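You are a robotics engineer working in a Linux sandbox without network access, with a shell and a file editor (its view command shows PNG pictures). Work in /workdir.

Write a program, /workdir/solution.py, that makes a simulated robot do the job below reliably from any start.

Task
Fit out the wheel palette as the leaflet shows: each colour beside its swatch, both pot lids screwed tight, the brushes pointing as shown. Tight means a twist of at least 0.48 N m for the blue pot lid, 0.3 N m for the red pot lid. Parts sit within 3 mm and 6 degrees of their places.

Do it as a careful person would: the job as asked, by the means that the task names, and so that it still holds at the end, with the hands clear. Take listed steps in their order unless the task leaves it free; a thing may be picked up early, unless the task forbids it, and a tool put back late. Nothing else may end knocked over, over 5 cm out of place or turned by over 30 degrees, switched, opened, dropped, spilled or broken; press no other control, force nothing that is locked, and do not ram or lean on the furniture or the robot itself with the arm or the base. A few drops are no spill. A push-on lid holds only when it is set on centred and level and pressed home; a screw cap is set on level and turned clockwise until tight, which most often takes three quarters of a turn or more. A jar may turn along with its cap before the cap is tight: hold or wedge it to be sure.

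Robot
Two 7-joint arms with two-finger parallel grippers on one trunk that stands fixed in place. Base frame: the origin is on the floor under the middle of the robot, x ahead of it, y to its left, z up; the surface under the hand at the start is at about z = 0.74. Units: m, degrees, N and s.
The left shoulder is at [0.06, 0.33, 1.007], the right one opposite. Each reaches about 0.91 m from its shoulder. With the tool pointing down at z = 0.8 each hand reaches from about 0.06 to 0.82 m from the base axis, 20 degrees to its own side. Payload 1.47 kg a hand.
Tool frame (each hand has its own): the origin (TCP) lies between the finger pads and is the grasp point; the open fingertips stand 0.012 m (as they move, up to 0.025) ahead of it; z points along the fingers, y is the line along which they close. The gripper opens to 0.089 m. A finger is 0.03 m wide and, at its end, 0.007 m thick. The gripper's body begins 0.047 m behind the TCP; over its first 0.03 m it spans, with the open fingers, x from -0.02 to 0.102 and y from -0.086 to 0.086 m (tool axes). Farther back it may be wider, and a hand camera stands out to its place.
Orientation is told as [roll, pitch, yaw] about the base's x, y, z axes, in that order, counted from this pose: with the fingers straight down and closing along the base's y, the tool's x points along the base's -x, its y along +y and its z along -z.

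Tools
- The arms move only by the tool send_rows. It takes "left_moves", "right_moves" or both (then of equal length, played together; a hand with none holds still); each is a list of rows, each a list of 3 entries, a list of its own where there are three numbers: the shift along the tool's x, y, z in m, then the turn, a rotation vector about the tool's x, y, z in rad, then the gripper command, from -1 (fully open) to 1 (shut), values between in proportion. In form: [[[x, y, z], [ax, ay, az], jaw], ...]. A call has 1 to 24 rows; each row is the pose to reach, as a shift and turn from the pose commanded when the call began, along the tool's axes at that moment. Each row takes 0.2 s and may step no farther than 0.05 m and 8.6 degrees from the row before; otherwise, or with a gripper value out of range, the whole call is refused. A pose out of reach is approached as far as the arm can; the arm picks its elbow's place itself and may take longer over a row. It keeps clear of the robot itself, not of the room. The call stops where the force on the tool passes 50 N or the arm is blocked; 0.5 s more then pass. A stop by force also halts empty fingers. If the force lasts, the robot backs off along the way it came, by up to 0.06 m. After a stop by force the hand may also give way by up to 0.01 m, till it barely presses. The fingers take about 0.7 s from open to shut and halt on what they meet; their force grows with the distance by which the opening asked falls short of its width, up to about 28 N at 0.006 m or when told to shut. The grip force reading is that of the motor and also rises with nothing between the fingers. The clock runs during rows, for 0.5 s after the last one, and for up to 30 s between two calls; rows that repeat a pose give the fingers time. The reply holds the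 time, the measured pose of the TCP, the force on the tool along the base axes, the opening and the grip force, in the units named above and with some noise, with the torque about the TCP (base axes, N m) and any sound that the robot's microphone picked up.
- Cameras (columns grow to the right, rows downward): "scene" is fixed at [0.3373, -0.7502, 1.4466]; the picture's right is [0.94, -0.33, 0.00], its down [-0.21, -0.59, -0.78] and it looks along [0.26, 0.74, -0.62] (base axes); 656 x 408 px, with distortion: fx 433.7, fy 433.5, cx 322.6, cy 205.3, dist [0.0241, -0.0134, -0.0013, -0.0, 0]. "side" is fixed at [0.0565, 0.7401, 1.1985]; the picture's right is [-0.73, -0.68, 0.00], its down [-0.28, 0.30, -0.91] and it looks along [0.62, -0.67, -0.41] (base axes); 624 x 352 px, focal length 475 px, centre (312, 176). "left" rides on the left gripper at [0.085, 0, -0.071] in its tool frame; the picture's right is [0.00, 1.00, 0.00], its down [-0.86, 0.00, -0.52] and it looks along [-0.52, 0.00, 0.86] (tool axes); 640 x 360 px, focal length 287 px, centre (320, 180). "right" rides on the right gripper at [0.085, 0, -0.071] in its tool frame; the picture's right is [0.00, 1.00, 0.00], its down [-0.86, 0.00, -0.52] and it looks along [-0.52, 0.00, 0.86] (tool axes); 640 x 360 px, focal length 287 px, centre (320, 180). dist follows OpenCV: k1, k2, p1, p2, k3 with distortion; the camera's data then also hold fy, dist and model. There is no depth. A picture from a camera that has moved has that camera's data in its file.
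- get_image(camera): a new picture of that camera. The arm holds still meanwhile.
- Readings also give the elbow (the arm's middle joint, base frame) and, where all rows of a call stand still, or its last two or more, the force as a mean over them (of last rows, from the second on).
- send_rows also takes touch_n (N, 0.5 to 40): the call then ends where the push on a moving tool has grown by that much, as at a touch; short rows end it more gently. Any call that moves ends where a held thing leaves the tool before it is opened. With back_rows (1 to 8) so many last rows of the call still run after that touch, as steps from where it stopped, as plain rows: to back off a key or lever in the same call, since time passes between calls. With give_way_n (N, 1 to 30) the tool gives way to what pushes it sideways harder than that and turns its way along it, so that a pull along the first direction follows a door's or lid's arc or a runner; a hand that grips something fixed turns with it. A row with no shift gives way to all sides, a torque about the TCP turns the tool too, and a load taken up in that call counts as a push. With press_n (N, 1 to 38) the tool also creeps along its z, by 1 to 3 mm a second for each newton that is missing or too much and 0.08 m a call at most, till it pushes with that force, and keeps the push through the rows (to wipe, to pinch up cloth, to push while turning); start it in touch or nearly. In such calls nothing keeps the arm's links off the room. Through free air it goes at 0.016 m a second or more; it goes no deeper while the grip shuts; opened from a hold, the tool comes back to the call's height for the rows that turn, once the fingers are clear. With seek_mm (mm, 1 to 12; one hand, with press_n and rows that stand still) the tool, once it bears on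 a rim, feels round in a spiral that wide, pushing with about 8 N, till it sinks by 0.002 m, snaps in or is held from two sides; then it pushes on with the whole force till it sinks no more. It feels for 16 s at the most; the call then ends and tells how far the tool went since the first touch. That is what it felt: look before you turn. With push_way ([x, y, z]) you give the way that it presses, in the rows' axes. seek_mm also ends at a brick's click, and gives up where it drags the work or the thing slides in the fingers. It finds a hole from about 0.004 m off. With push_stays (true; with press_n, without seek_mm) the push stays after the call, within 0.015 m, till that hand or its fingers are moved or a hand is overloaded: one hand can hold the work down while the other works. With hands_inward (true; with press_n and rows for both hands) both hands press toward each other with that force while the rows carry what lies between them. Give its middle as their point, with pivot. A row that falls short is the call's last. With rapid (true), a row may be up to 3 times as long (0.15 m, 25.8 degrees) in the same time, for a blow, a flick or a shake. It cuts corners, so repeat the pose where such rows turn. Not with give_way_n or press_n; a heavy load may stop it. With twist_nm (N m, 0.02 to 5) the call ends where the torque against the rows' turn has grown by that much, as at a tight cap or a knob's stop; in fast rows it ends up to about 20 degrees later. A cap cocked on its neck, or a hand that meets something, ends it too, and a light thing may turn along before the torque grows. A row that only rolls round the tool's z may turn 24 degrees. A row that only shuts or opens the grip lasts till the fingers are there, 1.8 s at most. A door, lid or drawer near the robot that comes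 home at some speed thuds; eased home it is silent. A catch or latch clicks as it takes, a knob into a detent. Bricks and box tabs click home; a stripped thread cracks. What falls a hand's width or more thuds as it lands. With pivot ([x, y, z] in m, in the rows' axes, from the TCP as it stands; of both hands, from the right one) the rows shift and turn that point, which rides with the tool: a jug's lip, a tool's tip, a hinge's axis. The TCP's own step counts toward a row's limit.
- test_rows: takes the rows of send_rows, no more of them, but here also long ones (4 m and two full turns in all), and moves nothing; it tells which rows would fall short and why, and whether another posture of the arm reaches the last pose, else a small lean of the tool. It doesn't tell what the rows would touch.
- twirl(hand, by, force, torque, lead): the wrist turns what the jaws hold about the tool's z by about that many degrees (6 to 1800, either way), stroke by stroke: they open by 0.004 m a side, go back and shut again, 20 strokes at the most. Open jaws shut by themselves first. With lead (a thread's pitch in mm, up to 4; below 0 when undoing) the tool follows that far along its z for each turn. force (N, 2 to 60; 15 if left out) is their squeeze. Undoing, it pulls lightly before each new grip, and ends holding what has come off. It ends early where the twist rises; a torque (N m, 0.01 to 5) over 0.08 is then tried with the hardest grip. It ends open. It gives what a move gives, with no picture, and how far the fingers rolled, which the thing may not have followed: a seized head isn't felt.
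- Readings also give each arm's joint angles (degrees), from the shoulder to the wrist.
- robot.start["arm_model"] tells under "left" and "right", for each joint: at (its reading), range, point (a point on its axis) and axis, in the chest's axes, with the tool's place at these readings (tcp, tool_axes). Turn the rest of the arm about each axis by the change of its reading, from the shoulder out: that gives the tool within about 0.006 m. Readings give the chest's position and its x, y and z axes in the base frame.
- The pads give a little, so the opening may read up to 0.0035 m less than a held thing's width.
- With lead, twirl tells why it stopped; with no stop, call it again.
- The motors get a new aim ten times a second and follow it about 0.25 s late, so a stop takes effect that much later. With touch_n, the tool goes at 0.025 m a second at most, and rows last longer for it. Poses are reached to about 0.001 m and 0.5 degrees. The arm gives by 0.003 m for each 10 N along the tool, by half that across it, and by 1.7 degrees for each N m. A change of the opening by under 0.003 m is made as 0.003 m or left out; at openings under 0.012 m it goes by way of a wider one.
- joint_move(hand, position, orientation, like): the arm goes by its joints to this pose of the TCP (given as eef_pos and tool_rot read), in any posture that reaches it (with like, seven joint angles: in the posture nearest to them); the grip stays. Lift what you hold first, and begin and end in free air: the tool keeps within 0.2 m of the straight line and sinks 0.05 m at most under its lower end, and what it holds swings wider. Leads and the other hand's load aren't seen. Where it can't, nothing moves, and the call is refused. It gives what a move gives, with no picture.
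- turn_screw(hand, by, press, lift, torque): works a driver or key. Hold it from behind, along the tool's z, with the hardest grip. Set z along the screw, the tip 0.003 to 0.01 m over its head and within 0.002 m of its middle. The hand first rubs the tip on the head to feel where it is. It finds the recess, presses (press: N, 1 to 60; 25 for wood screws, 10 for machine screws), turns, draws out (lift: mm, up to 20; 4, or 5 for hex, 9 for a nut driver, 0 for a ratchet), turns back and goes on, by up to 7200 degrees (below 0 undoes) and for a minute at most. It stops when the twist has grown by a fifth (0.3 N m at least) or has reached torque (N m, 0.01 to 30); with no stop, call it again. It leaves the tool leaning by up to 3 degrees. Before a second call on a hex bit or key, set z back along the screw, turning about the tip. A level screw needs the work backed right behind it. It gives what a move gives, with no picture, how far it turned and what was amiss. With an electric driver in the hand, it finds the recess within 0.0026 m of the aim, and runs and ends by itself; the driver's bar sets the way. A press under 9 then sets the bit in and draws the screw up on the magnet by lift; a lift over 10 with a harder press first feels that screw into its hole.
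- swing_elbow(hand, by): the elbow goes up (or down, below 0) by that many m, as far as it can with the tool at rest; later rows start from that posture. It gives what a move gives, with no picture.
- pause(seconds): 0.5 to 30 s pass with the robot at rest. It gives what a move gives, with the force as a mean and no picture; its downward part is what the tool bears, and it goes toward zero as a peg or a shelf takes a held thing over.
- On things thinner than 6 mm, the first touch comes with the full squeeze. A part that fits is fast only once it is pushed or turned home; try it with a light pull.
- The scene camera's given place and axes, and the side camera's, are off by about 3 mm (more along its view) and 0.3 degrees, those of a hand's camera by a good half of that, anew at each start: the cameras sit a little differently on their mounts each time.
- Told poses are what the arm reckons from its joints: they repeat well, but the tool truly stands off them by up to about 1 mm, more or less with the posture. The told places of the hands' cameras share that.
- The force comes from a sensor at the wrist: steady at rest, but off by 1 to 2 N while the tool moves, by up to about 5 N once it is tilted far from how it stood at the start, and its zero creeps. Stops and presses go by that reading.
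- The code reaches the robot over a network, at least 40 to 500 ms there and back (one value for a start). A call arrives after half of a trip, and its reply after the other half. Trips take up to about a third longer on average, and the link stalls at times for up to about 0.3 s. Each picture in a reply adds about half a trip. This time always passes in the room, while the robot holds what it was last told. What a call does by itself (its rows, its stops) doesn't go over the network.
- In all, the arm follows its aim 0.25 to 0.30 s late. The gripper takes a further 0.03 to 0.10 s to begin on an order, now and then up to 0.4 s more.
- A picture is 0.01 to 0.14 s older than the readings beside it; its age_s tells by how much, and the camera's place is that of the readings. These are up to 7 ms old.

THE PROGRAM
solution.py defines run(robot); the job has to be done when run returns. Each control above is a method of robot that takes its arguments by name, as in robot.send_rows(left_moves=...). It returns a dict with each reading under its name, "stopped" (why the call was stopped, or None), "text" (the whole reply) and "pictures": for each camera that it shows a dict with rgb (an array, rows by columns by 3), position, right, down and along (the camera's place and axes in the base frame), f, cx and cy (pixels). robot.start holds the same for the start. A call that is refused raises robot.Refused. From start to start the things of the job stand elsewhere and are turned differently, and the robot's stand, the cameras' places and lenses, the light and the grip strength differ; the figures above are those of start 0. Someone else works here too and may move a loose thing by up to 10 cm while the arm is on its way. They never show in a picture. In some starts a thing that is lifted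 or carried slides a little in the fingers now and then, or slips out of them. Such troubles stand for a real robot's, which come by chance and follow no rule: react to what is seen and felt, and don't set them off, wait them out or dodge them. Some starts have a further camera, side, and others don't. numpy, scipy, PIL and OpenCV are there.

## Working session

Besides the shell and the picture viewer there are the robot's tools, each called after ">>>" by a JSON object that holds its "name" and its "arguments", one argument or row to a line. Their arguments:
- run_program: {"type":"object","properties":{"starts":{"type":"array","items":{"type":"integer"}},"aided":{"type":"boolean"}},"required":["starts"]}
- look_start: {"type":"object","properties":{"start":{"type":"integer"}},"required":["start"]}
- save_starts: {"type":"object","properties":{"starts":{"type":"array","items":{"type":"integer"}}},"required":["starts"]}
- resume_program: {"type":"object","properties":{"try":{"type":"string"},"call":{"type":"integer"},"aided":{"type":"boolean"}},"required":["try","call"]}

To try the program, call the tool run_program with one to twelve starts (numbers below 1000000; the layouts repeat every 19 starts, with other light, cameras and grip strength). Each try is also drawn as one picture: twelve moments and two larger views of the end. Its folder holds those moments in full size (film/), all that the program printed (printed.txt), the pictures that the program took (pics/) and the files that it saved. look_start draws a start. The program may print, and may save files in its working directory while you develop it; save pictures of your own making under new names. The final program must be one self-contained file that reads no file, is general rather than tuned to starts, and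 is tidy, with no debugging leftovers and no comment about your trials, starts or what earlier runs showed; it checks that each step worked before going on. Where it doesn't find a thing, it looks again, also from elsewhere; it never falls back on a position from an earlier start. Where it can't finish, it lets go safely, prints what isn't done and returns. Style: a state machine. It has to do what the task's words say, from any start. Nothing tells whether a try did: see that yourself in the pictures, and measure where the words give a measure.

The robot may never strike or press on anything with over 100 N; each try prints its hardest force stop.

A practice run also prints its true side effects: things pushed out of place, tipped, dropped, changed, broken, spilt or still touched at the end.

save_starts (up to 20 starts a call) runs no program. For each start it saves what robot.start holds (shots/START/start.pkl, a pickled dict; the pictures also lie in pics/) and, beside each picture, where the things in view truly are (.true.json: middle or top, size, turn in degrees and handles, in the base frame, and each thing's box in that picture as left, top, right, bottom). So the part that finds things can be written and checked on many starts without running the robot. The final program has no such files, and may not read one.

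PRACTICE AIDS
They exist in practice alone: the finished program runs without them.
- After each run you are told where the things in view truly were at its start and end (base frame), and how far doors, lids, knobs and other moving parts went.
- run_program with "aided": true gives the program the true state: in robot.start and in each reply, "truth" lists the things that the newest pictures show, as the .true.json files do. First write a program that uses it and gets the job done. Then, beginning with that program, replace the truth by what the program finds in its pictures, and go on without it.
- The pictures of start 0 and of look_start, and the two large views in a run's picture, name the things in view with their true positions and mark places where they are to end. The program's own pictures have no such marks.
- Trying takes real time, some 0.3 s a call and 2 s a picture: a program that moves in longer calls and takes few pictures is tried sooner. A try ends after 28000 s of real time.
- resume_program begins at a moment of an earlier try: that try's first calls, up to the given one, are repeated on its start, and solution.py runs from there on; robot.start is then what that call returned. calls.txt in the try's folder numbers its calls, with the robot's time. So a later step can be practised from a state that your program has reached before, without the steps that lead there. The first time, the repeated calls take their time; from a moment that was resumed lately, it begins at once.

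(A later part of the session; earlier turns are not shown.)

```bash
cd /workdir && ls && wc -l src/*.py && cat src/c_vision.py
```

```text
an.py
build.py
col.py
crop.py
ds.py
e1.py
e2.py
e3.py
e4.py
e5.py
e70.py
e71.py
e72.py
ed.py
ends.py
f2.py
fin.py
fitpal.py
fl.py
geo.py
held.py
kin.py
lib.py
lib0.py
mont.py
old
ov.py
pics
pics.py
pm.py
q0.json
q1.json
runs
seg.sh
shots
solution.py
src
start0
t1.py
t10.py
t11.py
t12.py
t13.py
t14.py
t15.py
t16.py
t17.py
t18.py
t19.py
t2.py
t20.py
t21.py
t22.py
t23.py
t24.py
t25.py
t26.py
t27.py
t28.py
t29.py
t3.py
t30.py
t31.py
t32.py
t33.py
t34.py
t35.py
t36.py
t37.py
t38.py
t39.py
t4.py
t40.py
t41.py
t42.py
t43.py
t44.py
t45.py
t5.py
t50.py
t51.py
t52.py
t53.py
t54.py
t55.py
t56.py
t57.py
t58.py
t6.py
t7.py
t8.py
t9.py
tr.sh
truth.py
v
x_drop.py
x_elbow.py
x_flip.py
x_look.py
   84 src/a_base.py
  313 src/b_kit.py
  592 src/c_vision.py
  197 src/d_arm.py
  244 src/e_plan.py
  474 src/f_job.py
   53 src/z_dbg.py
 1957 total

# ---------------------------------------------------------------------------- vision

LOCKED = 1e-7
MOUNT_SPREAD = (0.0015, 0.0015, 0.003, 0.15, 0.15, 0.15)
MARCH = np.geomspace(0.001, 0.08, 20)
OPEN_VIEW = Relief(0.0, [])
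FINE = (4, 3, 3, 2, 1.5)      # how far the rounds of a fine fit look for edges, in pixels
CONVINCING = 0.65             # the score of a match that ends a search
FALL = 0.018                  # a part that turns up this much lower than before may have turned over


class Lens:
    """What is learnt about a hand camera: the error of its mount and its colour cast."""

    def __init__(self):
        self.mount = np.eye(4)
        self.cast = None


class View:
    """A hand camera's picture, with the table as white and the fingers masked."""

    def __init__(self, picture, lens, tool, width):
        self.lens, self.tool = lens, tool
        self.told = shift(*picture["position"])
        axes = np.column_stack([picture["right"], picture["down"], picture["along"]])
        self.told[:3, :3] = Rotation.from_matrix(axes).as_matrix()
        self.focal, self.centre = picture["f"], np.array([picture["cx"], picture["cy"]]) - 0.5

        rgb = picture["rgb"].astype(np.float32)
        grey = rgb.mean(axis=2)
        low, high = np.percentile(grey, (60, 90))
        white = np.median(rgb[(grey >= low) & (grey <= high)], axis=0)
        if lens.cast is None:
            lens.cast = white / white.mean()
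        self.image = rgb / (lens.cast * white.mean())
        light = cv2.GaussianBlur(self.image ** 2.2, (0, 0), 0.7)
        level = 1.6 * cv2.blur(cv2.dilate(light, np.ones((9, 9), np.uint8)), (3, 3)) + 0.05
        self.slopes = [cv2.Sobel(light, -1, 1 - k, k, scale=0.125) / level for k in (0, 1)]

        self.clear = np.zeros(grey.shape, np.float32)
        self.clear[6:-6, 6:-6] = 1
        for side in (-1, 1):
            for section in ([(0, 0), (0.008, 0), (0.012, 0.036), (0, 0.036)],
                            [(0, 0.03), (0.012, 0.03), (0.04, 0.06), (0.05, 0.08), (-0.004, 0.08), (-0.004, 0.06)]):
                self.mask(apply(tool, [(x, side * (width / 2 + out), fingertip(width) - back)
                                       for x in (-0.016, 0.016) for out, back in section]))

    def mask(self, points):
        """Leave out what lies behind the hull of these points."""
        outline = cv2.convexHull(np.round(self.project(points)).astype(np.int32))
        cv2.fillConvexPoly(self.clear, outline, 0)
        cv2.polylines(self.clear, [outline], True, 0, 6)

    @property
    def camera(self):
        return self.told @ self.lens.mount

    @property
    def eye(self):
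        return self.camera[:3, 3]

    def project(self, points):
        local = apply(np.linalg.inv(self.camera), points)
        return self.focal * local[..., :2] / np.maximum(local[..., 2:], 1e-3) + self.centre

    @staticmethod
    def sample(image, pixels):
        pixels = np.atleast_2d(pixels).astype(np.float32)
        flat = pixels.ndim == 2
        values = cv2.remap(image, pixels[None] if flat else pixels, None, cv2.INTER_LINEAR)
        return values[0] if flat else values

    def shows(self, points):
        return self.sample(self.clear, self.project(points)) > 0.99

    def outline(self, edges_for, pose, relief, contains=None):
        """Those of a model's edges that nothing hides from this camera."""
        eye = apply(np.linalg.inv(pose), self.eye)
        edges = edges_for(eye)
        sight = edges[:, None, :3] + unit(eye - edges[:, :3])[:, None] * MARCH[:, None]
        world = apply(pose, sight)
        aside = np.linalg.norm((world - world[:, :1])[..., :2], axis=2) > 1.2 * relief.CELL
        hidden = aside & (relief.height(world) > world[..., 2] + 0.0015)
        if contains:
            hidden |= contains(sight)
        return edges[~hidden.any(axis=1) & self.shows(apply(pose, edges[:, :3]))]

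    def crossings(self, edges, pose):
        """The points of a model's edges, and the picture's directions across them."""
        points, tangents = apply(pose, edges[:, :3]), edges[:, 3:6] @ pose[:3, :3].T
        along = unit(self.project(points + 1e-5 * tangents) - self.project(points))
        return points, along[:, ::-1] * (1, -1)

    def strength(self, edges, probes, across):
        """How steeply the picture changes across each edge, at each of its probe pixels."""
        slope = sum(self.sample(self.slopes[k], probes) * across[:, k, None, None] for k in (0, 1))
        return np.sqrt(np.mean(slope ** 2, axis=2)) * (edges[:, 6:] * slope.sum(axis=2) >= 0)

    def match(self, edges, pose, reach):
        """Look across each model edge, up to `reach` pixels, for an edge in the picture.

        Gives the model's points, their gradients (pixels across the edge for each metre
        that they move), the offsets found in pixels and how distinct those edges are.
        """
        points, across = self.crossings(edges, pose)
        pixels, across = self.project(points)[:, None], across[:, None]
        gradients = dot(self.project(points[:, None] + 1e-5 * np.eye(3)) - pixels, across) / 1e-5
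        offsets = np.arange(-reach - 0.5, reach + 0.6, 0.5)
        strength = self.strength(edges, pixels + offsets[:, None] * across, across[:, 0])
        before, here, after = strength[:, :-2], strength[:, 1:-1], strength[:, 2:]
        distinct = distinctness(here) * (here > before) * (here >= after)
        merit = distinct * here ** 0.3 * np.exp(-0.7 * (offsets[1:-1] / reach) ** 2)
        best = np.arange(len(edges)), merit.argmax(axis=1)
        between = 0.25 * (after - before) / np.maximum(2 * here - before - after, 1e-6)
        return points, gradients, offsets[1:-1][best[1]] + np.clip(between[best], -0.25, 0.25), distinct[best]


def distinctness(strength):
    return strength ** 2 / (strength ** 2 + 0.03 ** 2)


def moments(gradients, levers):
    """Rows that take a shift and a turn in degrees to the pixels by which the edges move."""
    return np.hstack([gradients, np.radians(np.cross(levers, gradients))])


def trust(offsets, distinct, reach):
    """Robust weights of matched edges."""
    return distinct / (1 + (offsets / (0.3 * reach)) ** 2) / reach ** 2


def support(offsets, distinct):
    """The share of an outline that the picture bears out."""
    return float(np.mean(distinct * np.exp(-0.5 * (offsets / 0.9) ** 2))) if len(offsets) else 0.0


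def on_level(slide, spin):
    """The spread of a pose that can only slide and spin on a level surface."""
    return slide, slide, LOCKED, LOCKED, LOCKED, spin


def fit(edges_for, pose, views, relief, spread, reaches, contains=None, middle=(0, 0, 0), axes=np.eye(4), focus=np.inf):
    """Fit a model's edges to the pictures; gives its pose and the support for it.

    `spread` is how far the pose may be off, as shifts along and turns about `axes`.
    Edges count less where they lie farther than `focus` from the point `middle`.
    """
    anchor = shift(*apply(pose, middle))
    anchor[:3, :3] = axes[:3, :3]
    relative, change = np.linalg.inv(anchor) @ pose, np.zeros(6)
    stiffness = np.diag(np.asarray(spread, float) ** -2.0)
    for count, reach in enumerate(reaches):
        if count % 3 == 0:
            outlines = [(view, view.outline(edges_for, pose, relief, contains)) for view in views]
            outlines = [(view, edges) for view, edges in outlines if len(edges) > 8]
        if not outlines:
            return pose, 0.0
        matches = [view.match(edges, pose, reach) for view, edges in outlines]
        points, gradients, offsets, distinct = map(np.concatenate, zip(*matches))
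        levers = points - apply(pose, middle)
        rows = moments(gradients @ axes[:3, :3], levers @ axes[:3, :3])
        nearness = 1 / (1 + dot(levers, levers) / focus ** 2)
        step = np.zeros(6)
        for _ in range(3):
            weighted = rows.T * nearness * trust(offsets - rows @ step, distinct, reach)
            step = np.linalg.solve(weighted @ rows + stiffness, weighted @ offsets - stiffness @ change)
        change += step
        pose = anchor @ shift(*change[:3]) @ turn(change[3:]) @ relative
    return pose, support(offsets - rows @ step, distinct)


def calibrate(palette, views, relief):
    """Fit the palette's pose and the mounts of both cameras together."""
    lenses = list(dict.fromkeys(view.lens for view in views))
    spread = np.concatenate([(0.02, 0.02, 0.0005, LOCKED, LOCKED, 5)] + [MOUNT_SPREAD] * len(lenses))
    stiffness, start, change = np.diag(spread ** -2.0), palette, np.zeros(len(spread))
    for reach in (10, 8, 7, 6, 5, 4, 3, 2, 2, 1.5, 1.5):
        normal, pull = stiffness.copy(), -stiffness @ change
        for view in views:
            edges = view.outline(palette_edges, palette, relief)
            if len(edges) < 30:
                continue
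            points, gradients, offsets, distinct = view.match(edges, palette, reach)
            rows, column = np.zeros((len(points), len(spread))), 6 + 6 * lenses.index(view.lens)
            rows[:, :6] = moments(gradients, points - palette[:3, 3])
            own = view.camera[:3, :3]
            rows[:, column:column + 6] = -moments(gradients @ own, (points - view.eye) @ own)
            weighted = rows.T * trust(offsets, distinct, reach)
            information, demand = weighted @ rows, weighted @ offsets
            # The arm stands a little off its told pose, differently in each picture.
            own = slice(column, column + 6)
            wobble = np.diag(np.repeat([0.0004, 0.05], 3) ** -2.0)
            absorbed = information[:, own] @ np.linalg.inv(information[own, own] + wobble)
            normal += information - absorbed @ information[own]
            pull += demand - absorbed @ demand[own]
        change += np.linalg.solve(normal, pull)
        palette = shift(*change[:3]) @ about(start[:3, 3], turn(change[3:6])) @ start
        for lens, error in zip(lenses, change[6:].reshape(-1, 6)):
            lens.mount = shift(*error[:3]) @ turn(error[3:])
    return palette


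def saturation(colour):
    return angle_between(np.asarray(colour), np.ones(3))


def colour_distance(colours, colour):
    """How far seen colours are from a known one, in spreads; light may vary much more than hue."""
    hue = angle_between(colours + 0.02, np.add(colour, 0.02))
    light = np.log((np.linalg.norm(colours, axis=-1) + 0.02) / np.linalg.norm(colour))
    return np.hypot(hue / (3.5 + 0.12 * saturation(colour)), (light + 0.1) / 0.35)


def likeness(colours, colour):
    return np.exp(-0.5 * (colour_distance(colours, colour) / 1.5) ** 2).astype(np.float32)


class Mosaic:
    """The pictures joined into one map of a level plane."""
    CELL = 0.002

    def __init__(self, views, z, low=(0.2, -0.8), high=(0.96, 0.62)):
        xs, ys = (np.arange(first, last, self.CELL) for first, last in zip(low, high))
        self.points = grid(xs, ys, [z]).reshape(len(xs), len(ys), 3)
        total, weights = np.zeros(self.points.shape), np.full(self.points.shape[:2], 1e-9)
        for view in views:
            pixels, distance = view.project(self.points), np.linalg.norm(view.eye - self.points, axis=2)
            inside = view.sample(cv2.blur(view.clear, (15, 15)) * view.clear, pixels)
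            weight = inside ** 4 * ((view.eye[2] - z) / distance) ** 8 * (0.3 / distance) ** 4
            total += weight[..., None] * view.sample(view.image, pixels)
            weights += weight
        self.seen = weights > 1e-4
        self.image = np.where(self.seen[..., None], total / weights[..., None], 1).astype(np.float32)

    def mean(self, values, offsets):
        """For each cell, the mean of the values at these offsets from it."""
        cells = np.round(offsets[:, :2] / self.CELL).astype(int)
        span = abs(cells).max()
        kernel = np.zeros((2 * span + 1,) * 2, np.float32)
        np.add.at(kernel, tuple((cells + span).T), 1 / len(cells))
        return cv2.filter2D(values, -1, kernel)

    def best_pose(self, score_at, yaws):
        """The level pose that scores highest, given a map of scores for each yaw."""
        score, yaw = max(((score_at(turn(UP * yaw)), yaw) for yaw in yaws), key=lambda pair: pair[0].max())
        return shift(*self.points.reshape(-1, 3)[score.argmax()]) @ turn(UP * yaw), float(score.max())

    def peaks(self, score, allowed, count):
        """The cells of the highest local maxima."""
        score = (score * (allowed & self.seen)).astype(np.float32)
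        cells = np.argwhere((score == cv2.dilate(score, np.ones((13, 13), np.uint8))) & (score > 0.005))
        return [tuple(cell) for cell in cells[np.argsort(-score[tuple(cells.T)])[:count]]]


def find_palette(views, z):
    """The palette's pose from the order of its swatches, or None."""
    mosaic = Mosaic(views, z)
    maps = {name: cv2.blur(likeness(mosaic.image, colour), (5, 5)) for name, colour in COLOURS.items()}

    def score_at(spin):
        steps = {name: np.round(apply(spin, 0.05 * heading(angle))[:2] / mosaic.CELL).astype(int)
                 for name, angle in WHEEL.items()}
        return sum(np.roll(maps[name], -step, axis=(0, 1)) for name, step in steps.items()) / len(maps)

    pose, score = mosaic.best_pose(score_at, np.arange(0, 360, 4))
    pose, quality = fit(palette_edges, pose @ shift(*-HUB), views, OPEN_VIEW, on_level(0.01, 5), (8, 6, 5, 4, 3, 2))
    note('palette score', round(score, 2), round(quality, 2))  # dbg
    return pose if score > 0.55 or (score > 0.3 and quality > 0.3) else None


def find_mat(views, z, relief):
    """The mat's pose, from its green against the table."""
    mosaic = Mosaic(views, z)
    green = np.log(mosaic.image[..., 1] + 0.05) - np.log(mosaic.image[..., 0] + 0.05)
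    green, border = np.clip(green, -0.05, 0.2), mat_edges(UP)
    inward = 0.008 * np.cross(UP, border[:, 3:6])

    def score_at(spin):
        return (mosaic.mean(green, apply(spin, border[:, :3] + inward))
                - mosaic.mean(green, apply(spin, border[:, :3] - inward)))

    pose = mosaic.best_pose(score_at, np.arange(-12, 13, 2))[0]
    return fit(mat_edges, pose, views, relief, on_level(0.01, 2), (8, 6, 4, 3, 2))[0]
< truncated lines 395-454 >
...+= mosaic.mean(edge, outward[None] * shape.radius) / 16
    score = roundness ** 3 * mosaic.mean(likeness(mosaic.image, part.colour), shape.skin)
    return [shift(*mosaic.points[cell] - shape.middle) for cell in mosaic.peaks(score, allowed, 6)]


def bar_seeds(part, mosaic, allowed):
    """Rough poses of a brush, from a bar of its handle's colour."""
    like, handle = likeness(mosaic.image, part.colour), np.outer(np.linspace(-0.064, 0.064, 33), UP)
    spins = [turn(UP * yaw) @ turn((-90, 0, 0)) for yaw in range(0, 180, 4)]

    def score(spin):
        beside = [mosaic.mean(like, apply(spin, handle + (across, 0, 0))) for across in (-0.012, 0.012)]
        return mosaic.mean(like, apply(spin, handle)) - np.maximum(*beside)

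    scores = np.array([score(spin) for spin in spins])
    return [shift(*mosaic.points[cell]) @ spins[scores[(..., *cell)].argmax()] @ shift(z=-HANDLE_MIDDLE)
            for cell in mosaic.peaks(scores.max(axis=0), allowed, 2)]


def scan(shape, pose, views, relief, shifts):
    """Of these shifts of a pose, the one that lays its outline on the most edges."""
    total = np.zeros(len(shifts))
    for view in views:
        edges = view.outline(shape.edges, pose, relief, shape.contains)[::2]
        if len(edges) > 4:
            points, across = view.crossings(edges, pose)
            total += distinctness(view.strength(edges, view.project(points[:, None] + shifts), across)).sum(axis=0)
    return shift(*shifts[total.argmax()]) @ pose


def grounded(shape, pose, relief):
    """Whether a part with this pose is neither sunk into the ground nor afloat; a brush may lie on a rest."""
    points = apply(pose, shape.skin if shape.lying else np.vstack([shape.hull * (k, k, 1) for k in (0.9, 0.65)]))
    gaps = points[:, 2] - relief.height(points)
    return np.percentile(gaps, 35) > 0 if shape.lying else -0.005 < gaps.min() < 0.007


def rate(part, pose, views, relief, spread):
    """Fit a part near this pose; gives its pose and a score up to 1 for outline and colour."""
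    shape = part.shape
    pose, quality = fit_part(shape, pose, views, relief, spread, (5, 4, 3, 3, 2, 1.5))
    colour = seen_colour(shape, pose, views)
    if colour is None or not grounded(shape, pose, relief):
        return pose, 0.0
    if shape.lying:     # the outline alone fits either way round
        quality *= bristles_show(pose, views, relief) ** 0.5
    return pose, quality * float(likeness(colour, part.colour)) ** 0.3


def best_of(results):
    return max(results, key=lambda result: result[1])


def along_handle(part, seed, views, relief):
    """The pose near a rough one, level or sloping, along which all pictures show a bar of the handle's colour."""
    frame = shift(*apply(seed, UP * HANDLE_MIDDLE)[:2], relief.floor) @ turn(UP * bearing(seed[:3, 2]))
    shares, cells = np.linspace(0, 1, 11), grid(np.arange(25), np.arange(30))
    points = apply(frame, grid(0.1 * shares - 0.05, 0.002 * np.arange(-12, 13), 0.002 * np.arange(30)))
    likes = [np.where(view.shows(points), likeness(view.sample(view.image, view.project(points)), part.colour), 0.3)
             for view in views]
    volume = np.exp(np.log(np.add(likes, 0.03)).mean(axis=0)) * (points[:, 2] > relief.height(points))
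    volume = gaussian_filter(volume.reshape(11, 25, 30), (0, 1, 1))
    volume -= np.maximum(np.roll(volume, 6, axis=1), np.roll(volume, -6, axis=1)) / 2
    total = sum(section[tuple(np.round((1 - share) * cells[:, None] + share * cells).astype(int).T)].T
                for share, section in zip(shares, volume))
    first, last = points.reshape(11, -1, 3)[(0, -1), np.unravel_index(total.argmax(), total.shape)]
    way = turn(UP * (bearing(last - first) - 90)) @ turn((-angle_between(last - first, UP), 0, 0))
    return shift(*(first + last) / 2) @ way @ shift(z=-HANDLE_MIDDLE)


def match_brush(part, seed, views, relief):
    """Fit a brush near a rough pose, either way round."""
    shape, line = part.shape, along_handle(part, seed, views, relief)
    shifts = grid(np.arange(-2, 3), np.arange(-2, 3), np.arange(-30, 31)) / 1000
    starts = [scan(shape, pose, views, relief, shifts @ pose[:3, :3].T) for pose in (line, shape.reversed(line))]
    return best_of(rate(part, start, views, relief, (0.01, 0.01, 0.01, 4, 4, 5)) for start in starts)


def match_round(part, seed, views, relief):
    """Fit a round part near a rough pose, level or else leaning."""
    shape, middle = part.shape, apply(seed, part.shape.middle)
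    spin = 25 if shape.foot else LOCKED
    steps = np.arange(-0.7, 0.71, 0.07) * shape.radius * (1.5 if shape.foot else 1)
    ground = relief.height(middle + np.vstack([np.zeros(3), circle(shape.radius, count=12)]))
    heights = {ground[0], np.median(ground), ground.min(), ground.max()}
    if part.pot and part.pot.pose is not None and np.hypot(*(middle - part.pot.middle)[:2]) < shape.radius:
        heights.add(part.pot.pose[2, 3] + LID_LOOSE)
    level = levelled(shape, seed)
    starts = [scan(shape, resting(shape, level, z), views, relief, grid(steps, steps, [0.0])) for z in heights]
    flat = best_of(rate(part, turn_on_spot(shape, start, UP * yaw), views, relief, on_level(0.01, spin))
                   for start in starts for yaw in ((0, 30, 60) if shape.foot else (0,)))
    steady = abs(relief.height(flat[0][:3, 3]) - apply(flat[0], shape.hull)[:, 2].min()) < 0.001
    if flat[1] > 0.6 and steady and np.ptp(ground) < 0.002:
        return flat

    leans = [rotation_of(seed @ np.linalg.inv(level))]
    leans += [*11 * heading(np.arange(0, 360, 45)), *22 * heading(np.arange(0, 360, 60))]
    if flat[1] < 0.45:
        leans += [*90 * heading(np.arange(0, 360, 30)), *55 * heading(np.arange(0, 360, 45))]
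    base = shift(*middle - apply(flat[0], shape.middle)) @ flat[0]
    lowest = ground.min() if np.ptp(ground) < 0.03 else np.median(ground)
    shifts = grid(steps[2:-2:2], steps[2:-2:2], [0.0, 0.004])
    starts = [scan(shape, resting(shape, turn_on_spot(shape, base, lean), lowest), views[:2], relief, shifts)
              for lean in leans]
    spreads = [(0.01, 0.01, 0.004, 12, 12, 12 if tilt_of(shape, start) > 45 else spin) for start in starts]
    leaning = best_of(rate(part, start, views, relief, spread) for start, spread in zip(starts, spreads))
    note('      flat %.2f steady %d lean %.2f tilt %.0f' % (flat[1], steady, leaning[1], tilt_of(shape, leaning[0])))  # dbg
    leans_clearly = 6 < tilt_of(shape, leaning[0]) < 174
    return leaning if leans_clearly and leaning[1] > flat[1] + 0.09 * steady else flat


def match_part(part, seed, views, relief):
    """The best pose of a part near a rough one, and its score; that is lower if just one picture shows it."""
    showing = best_views(views, apply(seed, part.shape.middle))
    if not showing:
        return seed, 0.0
    pose, score = (match_brush if part.shape.lying else match_round)(part, seed, showing, relief)
    return pose, score * (1.0 if len(best_views(showing, apply(pose, part.shape.middle))) > 1 else 0.7)


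def find_part(world, part, views, low, high, on_plate, least):
    """The best match for a part within a rectangle of the table, if it scores this much; else None."""
    shape, relief = part.shape, world.relief(part)
    height = {CUP: 0.028, BRUSH: 0.032, POT: 0.024}.get(shape, 0.019)
    levels = [(height, 0.05 if shape.lying else 0.015)]     # of the part's top and, at most, of the ground there
    if on_plate:
        levels += [(height + PLATE_THICKNESS, 0.034), (0.011 if shape.lying else height + 0.03, np.inf)]
        levels += [(height + PLATE_THICKNESS + LID_LOOSE, np.inf)] * bool(part.pot)
    found, score, hints = None, least, [] if part.hint is None else [part.hint]
    for top, highest in levels:
        mosaic = Mosaic(views, world.table + top, low, high)
        allowed = relief.height(mosaic.points, 0.0 if shape.lying else 0.006) < world.table + highest
        allowed &= mosaic.points[..., 0] < world.mat[0, 3] + MAT_HALF[0] + 0.08     # not behind the leaflet
        seeds, hints = (bar_seeds if shape.lying else round_seeds)(part, mosaic, allowed) + hints, []
        for seed in seeds:
            pose, quality = match_part(part, seed, views, relief)
            note('   seed', part.name, np.round(seed[:3, 3], 3), np.round(pose[:3, 3], 4), round(tilt_of(shape, pose)), round(quality, 2))  # dbg
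            if quality > score and is_likeliest(world, part, pose, views):
                found, score = pose, quality
            if score > CONVINCING and not shape.lying:
                break
        if score > CONVINCING:
            break
    part.score = score  # dbg
    return found


def is_likeliest(world, part, pose, views):
    """Whether no other part of the same shape has a colour nearer to that seen at this pose."""
    colour = seen_colour(part.shape, pose, best_views(views, apply(pose, part.shape.middle)))
    rivals = [other for other in world.parts if other.shape is part.shape]
    return colour is not None and min(rivals, key=lambda other: colour_distance(colour, other.colour)) is part


def track_palette(world, views, place=(0, 0, 0), focus=np.inf):
    """Bring the palette's pose up to date, best near a place on it; False if it isn't thereabouts."""
    empty = [part.place[:3, 3] for part in world.parts if part.shape is POT and not part.seated]
    edges_for, relief, best, score = partial(palette_edges, empty_sockets=empty), world.relief(), None, 0.35
    for spread, reaches in ((on_level(0.002, 0.3), ()), (on_level(0.01, 3), (14, 12, 10, 8, 6, 5))):
        pose, quality = fit(edges_for, world.palette, views, relief, spread, reaches + FINE, middle=place, focus=focus)
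        note('   palette', round(quality, 2), np.round((apply(pose, place) - apply(world.palette, place))[:2] * 1e3, 1), round(bearing(pose[:3, 0]) - bearing(world.palette[:3, 0]), 2))  # dbg
        if quality > score:
            best, score = pose, quality + 0.1
        if quality > 0.55:
            break
    if best is not None:
        world.move_palette(best)
    return best is not None


def sight(world, part, pose, views, least=0.33):
    """The part's pose if these pictures show it within 3 mm of this one; else None."""
    shape = part.shape
    spread = on_level(0.002, 3 if shape.foot or angle_between(pose[:3, 2], UP) > 45 else LOCKED)
    fitted, quality = fit_part(shape, pose, views, world.relief(part), spread, FINE)
    colour = seen_colour(shape, fitted, views)
    offset = np.linalg.norm(apply(fitted, shape.middle) - apply(pose, shape.middle))
    note('   sight', part.name, round(quality, 2), np.round((apply(fitted, shape.middle) - apply(pose, shape.middle))[:2] * 1e3, 1), colour if colour is None else round(float(colour_distance(colour, part.colour)), 1))  # dbg
    alike = colour is not None and colour_distance(colour, part.colour) < 3.5
    return fitted if alike and quality > least and offset < 0.003 else None


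def update_parts(world, views, low, high, on_plate):
    """Within a rectangle of the table, look for the parts that are unknown or have left their poses."""
    def in_doubt(part):
        if part.pose is None:
            return True
        inside = np.all((low < part.middle[:2]) & (part.middle[:2] < high)) and not world.covered(part)
        showing = best_views(views, part.middle, 2)
        if not (inside and showing):
            return False
        tipless = part.shape.lying and bristles_show(part.pose, views, world.relief(part)) < 0.4
        return tipless or sight(world, part, part.pose, showing) is None

    keep_world(world, views, low, high, on_plate)  # dbg
    doubtful = [part for part in world.parts if in_doubt(part)]
    for part in doubtful:
        part.doubt()
    for part in sorted(doubtful, key=lambda part: (part.shape is CAKE, -saturation(part.colour), part.colour[0])):
        pose = find_part(world, part, views, low, high, on_plate, 0.5 if part.seated else 0.4)
        if pose is not None:
            before, middle = part.hint if part.pose is None else part.pose, apply(pose, part.shape.middle)
            part.tumbled |= before is not None and apply(before, part.shape.middle)[2] > middle[2] + FALL
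            world.put(part, pose, best_views(views, middle))
        note('   found', part.name, None if pose is None else (np.round(part.middle, 4), round(tilt_of(part.shape, pose)), round(part.score, 2), int(part.seated)))  # dbg


def fit_held(shape, expected, view, wobble):
    """The pose of a part in the fingers, which may have let it slide or turn between them."""
    across = unit(view.tool[:3, 1] * (1, 1, 0))
    axes = np.eye(4)
    axes[:3, :3] = np.column_stack([np.cross(across, UP), across, UP])
    spin, middle = 5 if shape.foot else LOCKED, apply(expected, shape.middle)
    kept = fit_part(shape, expected, [view], OPEN_VIEW, (0.002, 0.001, 0.0001, LOCKED, wobble, spin), FINE, axes)
    if shape.lying:
        note('   held', round(kept[1], 2), np.round((apply(kept[0], shape.middle) - middle) @ axes[:3, :3] * 1e3, 1))  # dbg
        return kept[0]

    # Seen from straight above, a flat part shows neither its height nor its lean.
    ray = (middle - view.eye) / (view.eye - middle)[2]
    free = 1.0 if shape.foot or angle_between(ray, -UP) > 22 else LOCKED
    slides = grid(np.arange(-12, 13) / 1000, [0.0], free * np.arange(-12, 1) / 1000) @ axes[:3, :3].T
    leans = [turn_on_spot(shape, expected, free * lean * across) for lean in (-12, 0, 12)]
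    spread = 0.004, 0.001, free * 0.004, LOCKED, free * 8, spin
    slid = best_of(fit_part(shape, scan(shape, lean, [view], OPEN_VIEW, slides), [view], OPEN_VIEW, spread, FINE, axes)
                   for lean in leans)
    note('   held', *[(round(q, 2), np.round((apply(p, shape.middle) - middle) @ axes[:3, :3] * 1e3, 1), np.round(rotation_of(p @ np.linalg.inv(expected)) @ axes[:3, :3], 1)[1:]) for p, q in (kept, slid)])  # dbg
    if slid[1] < kept[1] + (0.04 if shape.foot else 0.15):
        return kept[0]

    # One picture tells distance poorly: the part has sunk by no more than explains its shift in it.
    move = apply(slid[0], shape.middle) - middle
    level = move + move[2] * ray
    sunk = np.clip(-move[2], 0.0, max(0.0, -dot(level, ray) / (dot(ray[:2], ray[:2]) + 1e-9)))
    return shift(*level + sunk * ray - move) @ slid[0]


def recess_contrast(part, pose, view):
    """How clearly the top face shows an inner wall near its far edge, in a slanting view."""
    shape = part.shape
    top = UP * shape.z[-1]
    eye = apply(np.linalg.inv(pose), view.eye) - top
    inward = shape.wall + np.arange(0.0035, 0.0, -0.0002)
    points = top + (shape.radius - inward)[:, None, None] * heading(bearing(-eye) + np.arange(-35, 36, 5))
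    colours = view.sample(view.image, view.project(apply(pose, points)))
    tones = np.log(colours @ unit(np.square(part.colour)) + 0.25).mean(axis=1)
    face = inward > shape.wall + 0.0014
    return float(abs(tones - np.polyval(np.polyfit(inward[face], tones[face], 1), inward))[~face].max())
```

```bash
cd /workdir && cat src/a_base.py src/b_kit.py
```

```text
"""Fit out the wheel palette: colour cakes, mixing cup, pots, lids, tape roll and brushes.

The hand cameras find the palette and the parts by fitting their outlines. One part after
the other is then grasped, carried, seated by touch and checked in a picture.
Lengths are in metres and angles in degrees; a pose is a 4 x 4 matrix in the base frame.
"""
import enum
from dataclasses import dataclass, field, replace
from functools import cache, partial

import cv2
import numpy as np
from scipy.ndimage import gaussian_filter
from scipy.spatial.transform import Rotation
from scipy.special import expit

# ---------------------------------------------------------------------------- geometry

UP = np.array([0.0, 0.0, 1.0])
TOOL_DOWN = np.diag([-1.0, 1.0, -1.0, 1.0])


def unit(vectors):
    return vectors / (np.linalg.norm(vectors, axis=-1, keepdims=True) + 1e-12)


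def dot(a, b):
    return np.sum(a * b, axis=-1)


def angle_between(a, b):
    return np.degrees(np.arccos(np.clip(dot(unit(a), unit(b)), -1, 1)))


def heading(angle):
    """Level unit vectors at these angles from the x axis."""
    angle = np.radians(angle)
    return np.stack([np.cos(angle), np.sin(angle), np.zeros_like(angle)], axis=-1)


def bearing(vector):
    return np.degrees(np.arctan2(vector[1], vector[0]))


def shift(x=0.0, y=0.0, z=0.0):
    pose = np.eye(4)
    pose[:3, 3] = x, y, z
    return pose


def turn(vector):
    """The pose that is turned by this rotation vector."""
    pose = np.eye(4)
    pose[:3, :3] = Rotation.from_rotvec(np.radians(vector)).as_matrix()
    return pose


def rotation_of(pose):
    """The rotation vector of a pose."""
    return np.degrees(Rotation.from_matrix(pose[:3, :3]).as_rotvec())


def difference(start, end):
    """Shift and rotation vector from one pose to another, along the axes of the first."""
    step = np.linalg.inv(start) @ end
    return step[:3, 3], rotation_of(step)


def apply(pose, points):
    return np.asarray(points) @ pose[:3, :3].T + pose[:3, 3]


def about(point, motion):
    """A motion that is made about this point instead of the origin."""
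    return shift(*point) @ motion @ shift(*-np.asarray(point))


def raised(pose, height):
    return shift(z=height) @ pose


def grid(*axes):
    return np.stack(np.meshgrid(*axes, indexing="ij"), axis=-1).reshape(-1, len(axes))

# ---------------------------------------------------------------------------- the kit

TABLE_TOP, MAT_THICKNESS, PLATE_THICKNESS = 0.74, 0.008, 0.014
MAT_HALF, PLATE_HALF = (0.16, 0.395), (0.165, 0.109)

# Colours as a camera sees them, with the table as white.
COLOURS = {
    "pink": (1.22, 0.67, 0.95), "red": (1.06, 0.27, 0.265), "orange": (1.22, 0.64, 0.22),
    "yellow": (1.32, 1.13, 0.19), "black": (0.23, 0.22, 0.24), "grey": (0.82, 0.84, 0.89),
    "brown": (0.535, 0.315, 0.24), "beige": (1.075, 0.905, 0.6), "green": (0.28, 0.77, 0.3),
    "teal": (0.21, 0.95, 1.0), "blue": (0.245, 0.39, 1.04), "purple": (0.63, 0.33, 0.86),
}
POT_COLOURS = {"red": (0.95, 0.23, 0.23), "blue": (0.22, 0.42, 0.95)}
BRUSH_COLOURS = {"red": (1.03, 0.19, 0.19), "black": (0.16, 0.16, 0.17)}
BRISTLE_COLOUR = (0.6, 0.34, 0.22)

# The palette's frame lies on its plate: x runs toward the clips, y toward the blue socket.
HUB = np.array([-0.058, 0.0, 0.0])
WHEEL = {name: 30.0 * k for k, name in enumerate(COLOURS)}
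WELLS = {name: HUB + 0.083 * heading(angle) for name, angle in WHEEL.items()}
SOCKETS = {"red": (0.078, -0.072, 0.0), "blue": (0.078, 0.072, 0.0)}
SOCKET_INNER, SOCKET_OUTER, SOCKET_HEIGHT = 0.02475, 0.02725, 0.008
PEG = (0.078, 0.0, 0.0)
CLIP_ROWS, CLIP_PLACES = {"red": 0.126, "black": 0.152}, (0.02, -0.06)

TIGHT = {"red": 0.3, "blue": 0.48}
THREAD_PITCH, LID_LOOSE = 0.003, 0.041


def circle(radius, z=0.0, count=36):
    return radius * heading(np.arange(count) * 360 / count) + z * UP


def rectangle(half_x, half_y, z=0.0):
    return np.array([(half_x, half_y, z), (-half_x, half_y, z), (-half_x, -half_y, z), (half_x, -half_y, z)])


def line_edge(start, end, bright=0, spacing=0.002):
    """An edge: rows of point, tangent and its brighter side (1 left, -1 right, 0 unknown)."""
    start, end = np.asarray(start, float), np.asarray(end, float)
    count = max(2, round(np.linalg.norm(end - start) / spacing))
    points = start + np.outer((np.arange(count) + 0.5) / count, end - start)
    return np.column_stack([points, np.tile(unit(end - start), (count, 1)), np.full(count, bright)])


def arc_edge(radius, z, bright=0, first=0.0, last=360.0, centre=0.0):
    count = max(3, round(np.radians(last - first) * max(radius / 0.0022, 5)))
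    angles = first + (last - first) * (np.arange(count) + 0.5) / count
    points = centre + radius * heading(angles) + z * UP
    return np.column_stack([points, heading(angles + 90), np.full(count, bright)])


def box_edges(half, low, high, eye, centre=0.0, bright=0, spacing=0.002):
    """The silhouette of a flat box: the foot of walls that face the eye, the top of the others."""
    corners = rectangle(*half) + centre
    edges = []
    for start, end in zip(corners, np.roll(corners, -1, axis=0)):
        z = low if dot(np.cross(end - start, UP), eye - start) > 0 else high
        edges.append(line_edge(start + z * UP, end + z * UP, bright, spacing))
    return np.vstack(edges)


def mat_edges(eye):
    return box_edges(MAT_HALF, -MAT_THICKNESS, 0.0, eye, spacing=0.008)


def palette_edges(eye, empty_sockets=()):
    edges = [box_edges((SOCKET_OUTER,) * 2, 0.0, SOCKET_HEIGHT, eye, centre, -1) for centre in SOCKETS.values()]
    edges += [box_edges((SOCKET_INNER,) * 2, SOCKET_HEIGHT, 0.0, eye, centre, 1) for centre in empty_sockets]
    for angle in WHEEL.values():
        for side, radius in ((1, 0.038), (-1, 0.0625)):
            border = heading(angle + 12.9 * side)
            edges.append(arc_edge(radius, 0.0, side, angle - 11, angle + 11, HUB))
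            edges.append(line_edge(HUB + 0.04 * border, HUB + 0.061 * border, side, 0.003))
    return np.vstack(edges)


def wall(inner, outer):
    """The convex pieces of a wall between two closed outlines."""
    return list(np.stack([inner, outer, np.roll(inner, 1, axis=0), np.roll(outer, 1, axis=0)], axis=1))


def palette_tops():
    """The top faces of the plate, the peg, the clips and the walls of all seats."""
    tops = [rectangle(*PLATE_HALF), PEG + circle(0.0112, 0.02)]
    tops += [centre + rectangle(0.0086, 0.004, 0.02) for centre in grid(list(CLIP_ROWS.values()), CLIP_PLACES, [0.0])]
    tops += wall(HUB + circle(0.0285, 0.005, 20), HUB + circle(0.0305, 0.005, 20))
    for centre in WELLS.values():
        tops += wall(centre + circle(0.0165, 0.006, 12), centre + circle(0.0187, 0.006, 12))
    for centre in SOCKETS.values():
        tops += wall(*(centre + rectangle(half, half, SOCKET_HEIGHT) for half in (SOCKET_INNER, SOCKET_OUTER)))
    return tops


@dataclass(eq=False)
class Shape:
    """A body of revolution about its z axis, possibly on a square foot."""
    profile: list             # (z, radius) from bottom to top
    rims: list                # (z, radius, bright) circles that show as edges
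    skin: np.ndarray          # points at which its colour shows
    grips: tuple              # where the fingertips may reach: heights, or depths past a lying axis
    grip_width: float
    foot: tuple = None        # half width and height of the square foot
    lying: bool = False       # it rests and is fitted with its axis level
    hollow: bool = False      # it goes over its seat, not into it
    mouth: int = 0            # 1 if only its top face is recessed, -1 if only its bottom face
    wall: float = 0.0         # the thickness of the wall round that recess

    def __post_init__(self):
        self.z, self.r = np.transpose(self.profile)
        self.radius = self.r.max()
        self.middle = UP * (self.z[0] + self.z[-1]) / 2
        self.solids = [np.vstack([circle(r, z, 20) for z, r in np.linspace(low, high, 2 + 8 * self.lying)])
                       for low, high in zip(self.profile, self.profile[1:])]
        if self.foot:
            half, height = self.foot
            self.solids.append(np.vstack([rectangle(half, half), rectangle(half, half, height)]))
        self.hull = np.vstack(self.solids)

    def edges(self, eye):
        """The edges that an eye at this place may see."""
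        edges = [arc_edge(r, z, bright) for z, r, bright in self.rims]
        distance = np.hypot(*eye[:2])
        for (z0, r0), (z1, r1) in zip(self.profile, self.profile[1:]):
            if z1 - z0 > 0.004 and distance > r0:
                spread = np.degrees(np.arccos(r0 / distance))
                for side in heading(bearing(eye) + np.array([spread, -spread])):
                    edges.append(line_edge(r0 * side + z0 * UP, r1 * side + z1 * UP))
        if self.foot:
            edges.append(box_edges((self.foot[0],) * 2, 0.0, self.foot[1], eye))
        return np.vstack(edges)

    def reversed(self, pose):
        """This pose with the body's ends swapped; a brush's handle stays where it is."""
        return pose @ about(UP * HANDLE_MIDDLE if self.lying else self.middle, turn((0, 180, 0)))

    def contains(self, points):
        x, y, z = np.moveaxis(points, -1, 0)
        inside = np.hypot(x, y) < np.interp(z, self.z, self.r, 0, 0) - 0.0002
        if self.foot:
            inside |= (np.maximum(abs(x), abs(y)) < self.foot[0] - 0.0002) & (z < self.foot[1])
        return inside & (z < self.z[-1] - 0.0002)


CAKE = Shape([(0, 0.015), (0.016, 0.015)], [(0, 0.01455, 0), (0.0159, 0.01495, 0)],
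             circle(0.008, 0.014, 16), (0.008, 0.0095, 0.011), 0.03, mouth=1, wall=0.0015)
CUP = Shape([(0, 0.027), (0.022, 0.027)], [(0, 0.0268, 0), (0.0217, 0.0271, 1), (0.0217, 0.0242, -1)],
            circle(0.014, 0.003, 16), (0.009, 0.012, 0.015), 0.054, mouth=1, wall=0.0028)
TAPE = Shape([(0, 0.021), (0.018, 0.021)], [(0, 0.021, 0), (0.018, 0.021, 0), (0.018, 0.0124, 0)],
             circle(0.0162, 0.018, 16), (0.007, 0.0095, 0.012), 0.041, hollow=True)
POT = Shape([(0, 0.021), (0.034, 0.021), (0.0341, 0.0195), (0.045, 0.0195)],
            [(0.045, 0.0195, 0), (0.045, 0.0165, 0)],
            circle(0.014, 0.02, 16), (0.018, 0.023), 0.042, foot=(0.0238, 0.004))
LID = Shape([(0, 0.0233), (0.0125, 0.0233)], [(0, 0.0233, 0), (0.0119, 0.0233, 0)],
            circle(0.012, 0.012, 16), (0.0028, 0.0045, 0.0065), 0.047, hollow=True, mouth=-1, wall=0.0032)
BRUSH = Shape([(-0.088, 0.0027), (-0.076, 0.0048), (0.036, 0.0048), (0.045, 0.004), (0.0451, 0.0034),
               (0.068, 0.0027), (0.076, 0.0032), (0.09, 0.0005)],
              [(-0.088, 0.0027, 0), (0.045, 0.0039, 0), (0.068, 0.0028, 0)],
              grid((-0.002, 0.002), (-0.002, 0.002), np.linspace(-0.07, 0.03, 16)), (0.007, 0.0035), 0.01, lying=True)
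HANDLE_MIDDLE, HANDLE_GRIPS = -0.0215, (-0.012, 0.008, -0.032, 0.028, -0.052)
BRISTLES = grid((-0.001, 0.001), [0.0], np.linspace(0.07, 0.082, 7))


@dataclass(eq=False)
class Part:
    name: str
    step: int                 # its step on the leaflet
    shape: Shape
    colour: tuple
    place: np.ndarray         # its pose on the palette
    depth: float              # how far it sinks from the rim of its seat to that pose
    torque: float = 0.0       # the twist that makes a lid tight
    pot: "Part" = None        # and the pot that it closes
    makes_way: "Part" = None  # the part for which it was moved aside
    pose: np.ndarray = None   # where it was last seen, or None
    hint: np.ndarray = None   # where it was before it went missing
    views: list = field(default_factory=list)   # pictures since it last moved
    seated: bool = False
    turned: float = 0.0       # how far a lid has been screwed on
    twist: float = 0.0        # and the twist that it has taken
    tumbled: bool = False     # it has fallen or been tipped, so that either face may be up
    recess_limit: float = 0.065     # the contrast from which a face counts as recessed
    attempts: int = 0

    @property
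    def middle(self):
        return apply(self.pose, self.shape.middle)

    @property
    def done(self):
        return self.seated and self.twist >= self.torque

    def doubt(self):
        """Forget a loose part's pose; one that was seated counts as seated until it is seen elsewhere."""
        if self.pose is not None and not self.seated:
            self.hint, self.pose = self.pose, None

    def sunk(self, turned):
        """How far a lid has run down its thread after this turn."""
        return min(self.depth, THREAD_PITCH * turned / 360)


def kit():
    """All parts with their steps, as the leaflet shows them."""
    steps = {2: "pink red orange yellow", 3: "green teal blue purple", 4: "black grey brown beige"}
    parts = [Part(f"{name} cake", step, CAKE, COLOURS[name], shift(*WELLS[name]), 0.0055)
             for step, names in steps.items() for name in names.split()]
    parts.append(Part("mixing cup", 5, CUP, (0.85, 0.89, 0.93), shift(*HUB), 0.0045))
    for name, colour in POT_COLOURS.items():
        socket = shift(*SOCKETS[name])
        pot = Part(f"{name} pot", 6, POT, colour, socket, SOCKET_HEIGHT)
        parts += [pot, Part(f"{name} lid", 7, LID, colour, raised(socket, LID_LOOSE), 0.004, TIGHT[name], pot)]
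    parts.append(Part("tape roll", 8, TAPE, (1.135, 1.03, 0.74), shift(*PEG), 0.02))
    for name, row in CLIP_ROWS.items():
        place = shift(row, 0.0, 0.017) @ turn((-90, 0, 0))
        parts.append(Part(f"{name} brush", 9, BRUSH, BRUSH_COLOURS[name], place, 0.008))
    return parts


class Relief:
    """A height map, drawn from (height, outline) prisms."""
    ORIGIN, SIZE, CELL = np.array([0.1, -0.9]), (1000, 1700), 0.001

    def __init__(self, floor, prisms):
        self.floor, self.cells = floor, np.full(self.SIZE, floor, np.float32)
        for height, outline in sorted(prisms, key=lambda prism: prism[0]):
            corners = np.round((outline[:, :2] - self.ORIGIN)[:, ::-1] / self.CELL * 16).astype(np.int32)
            cv2.fillConvexPoly(self.cells, cv2.convexHull(corners), float(height), shift=4)

    def height(self, points, margin=0.0):
        """The greatest height within the margin of each point."""
        index = np.round((points[..., :2] - self.ORIGIN) / self.CELL).astype(int)
        index = np.clip(index, 0, np.subtract(self.SIZE, 1))
        cells, span = self.cells, round(margin / self.CELL)
        if span and index.size:
            flat = index.reshape(-1, 2)
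            low, high = np.maximum(flat.min(axis=0) - span, 0), flat.max(axis=0) + span + 1
            kernel = cv2.getStructuringElement(cv2.MORPH_ELLIPSE, (2 * span + 1,) * 2)
            cells, index = cv2.dilate(cells[low[0]:high[0], low[1]:high[1]], kernel), index - low
        return cells[index[..., 0], index[..., 1]]


class World:
    """What is known about the table: mat, palette, brush rest and parts."""

    def __init__(self):
        self.palette = self.mat = None
        self.rests = {}           # for each brush, its pose on the rest
        self.parts = kit()
        self.palette_tops = palette_tops()

    @property
    def table(self):
        if self.palette is None:
            return TABLE_TOP
        return self.palette[2, 3] - PLATE_THICKNESS - MAT_THICKNESS

    def goal(self, part):
        goal = self.palette @ part.place
        if part.pot and part.pot.seated:
            goal[:2, 3] = part.pot.pose[:2, 3]
        return raised(goal, -part.sunk(part.turned))

    def move_palette(self, palette):
        for part in self.parts:
            if part.seated:
                part.pose, part.views = palette @ np.linalg.inv(self.palette) @ part.pose, []
        self.palette = palette

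    def covered(self, part):
        return any(other.pot is part and other.seated for other in self.parts)

    def put(self, part, pose, views=()):
        """Note where a part is, and whether that is its place; one that has fallen there is seated anew."""
        part.pose, part.views, part.seated = pose, list(views), False
        if pose is None:
            return
        goal = self.goal(part)
        offset = part.middle - apply(goal, part.shape.middle)
        near = np.hypot(*offset[:2]) < 0.0027 and abs(offset[2]) < 0.0025
        slipped = part.shape.lying and abs(dot(offset, goal[:3, 2])) > 0.0017     # the clips let a brush slide
        part.seated = bool(near and not (slipped or part.tumbled) and angle_between(pose[:3, 2], goal[:3, 2]) < 6)
        if not part.seated:
            part.turned = part.twist = 0.0
        off_plate = np.any(abs(apply(np.linalg.inv(self.palette), part.middle)[:2]) > PLATE_HALF)
        if part.shape.lying and abs(pose[2, 2]) < 0.05 and off_plate and part.middle[2] > self.table + 0.025:
            self.rests[part] = shift(*pose[:3, 3]) @ turn(UP * (bearing(pose[:3, 2]) - 90))

    def relief(self, *without):
        """The height map of all that is known, except for these parts."""
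        prisms = []

        def add(pose, outline):
            points = apply(pose, outline)
            prisms.append((points[:, 2].max(), points))

        if self.mat is not None:
            add(self.mat, rectangle(*MAT_HALF))
            for back in np.arange(0.0, 0.16, 0.01):     # the leaflet leans back behind the mat
                add(self.mat @ shift(MAT_HALF[0] + 0.028 + back), rectangle(0.01, 0.22, 0.02 + 1.9 * back))
        if self.palette is not None:
            for top in self.palette_tops:
                add(self.palette, top)
        for rest in self.rests.values():
            add(rest, rectangle(0.024, 0.06, -0.018) + (0, -0.02, 0))
            for along in CLIP_PLACES:
                add(rest, rectangle(0.012, 0.005, 0.004) + (0, along, 0))
        for part in self.parts:
            if part not in without and part.pose is not None:
                for solid in part.shape.solids:
                    add(part.pose, solid)
        return Relief(self.table, prisms)
```

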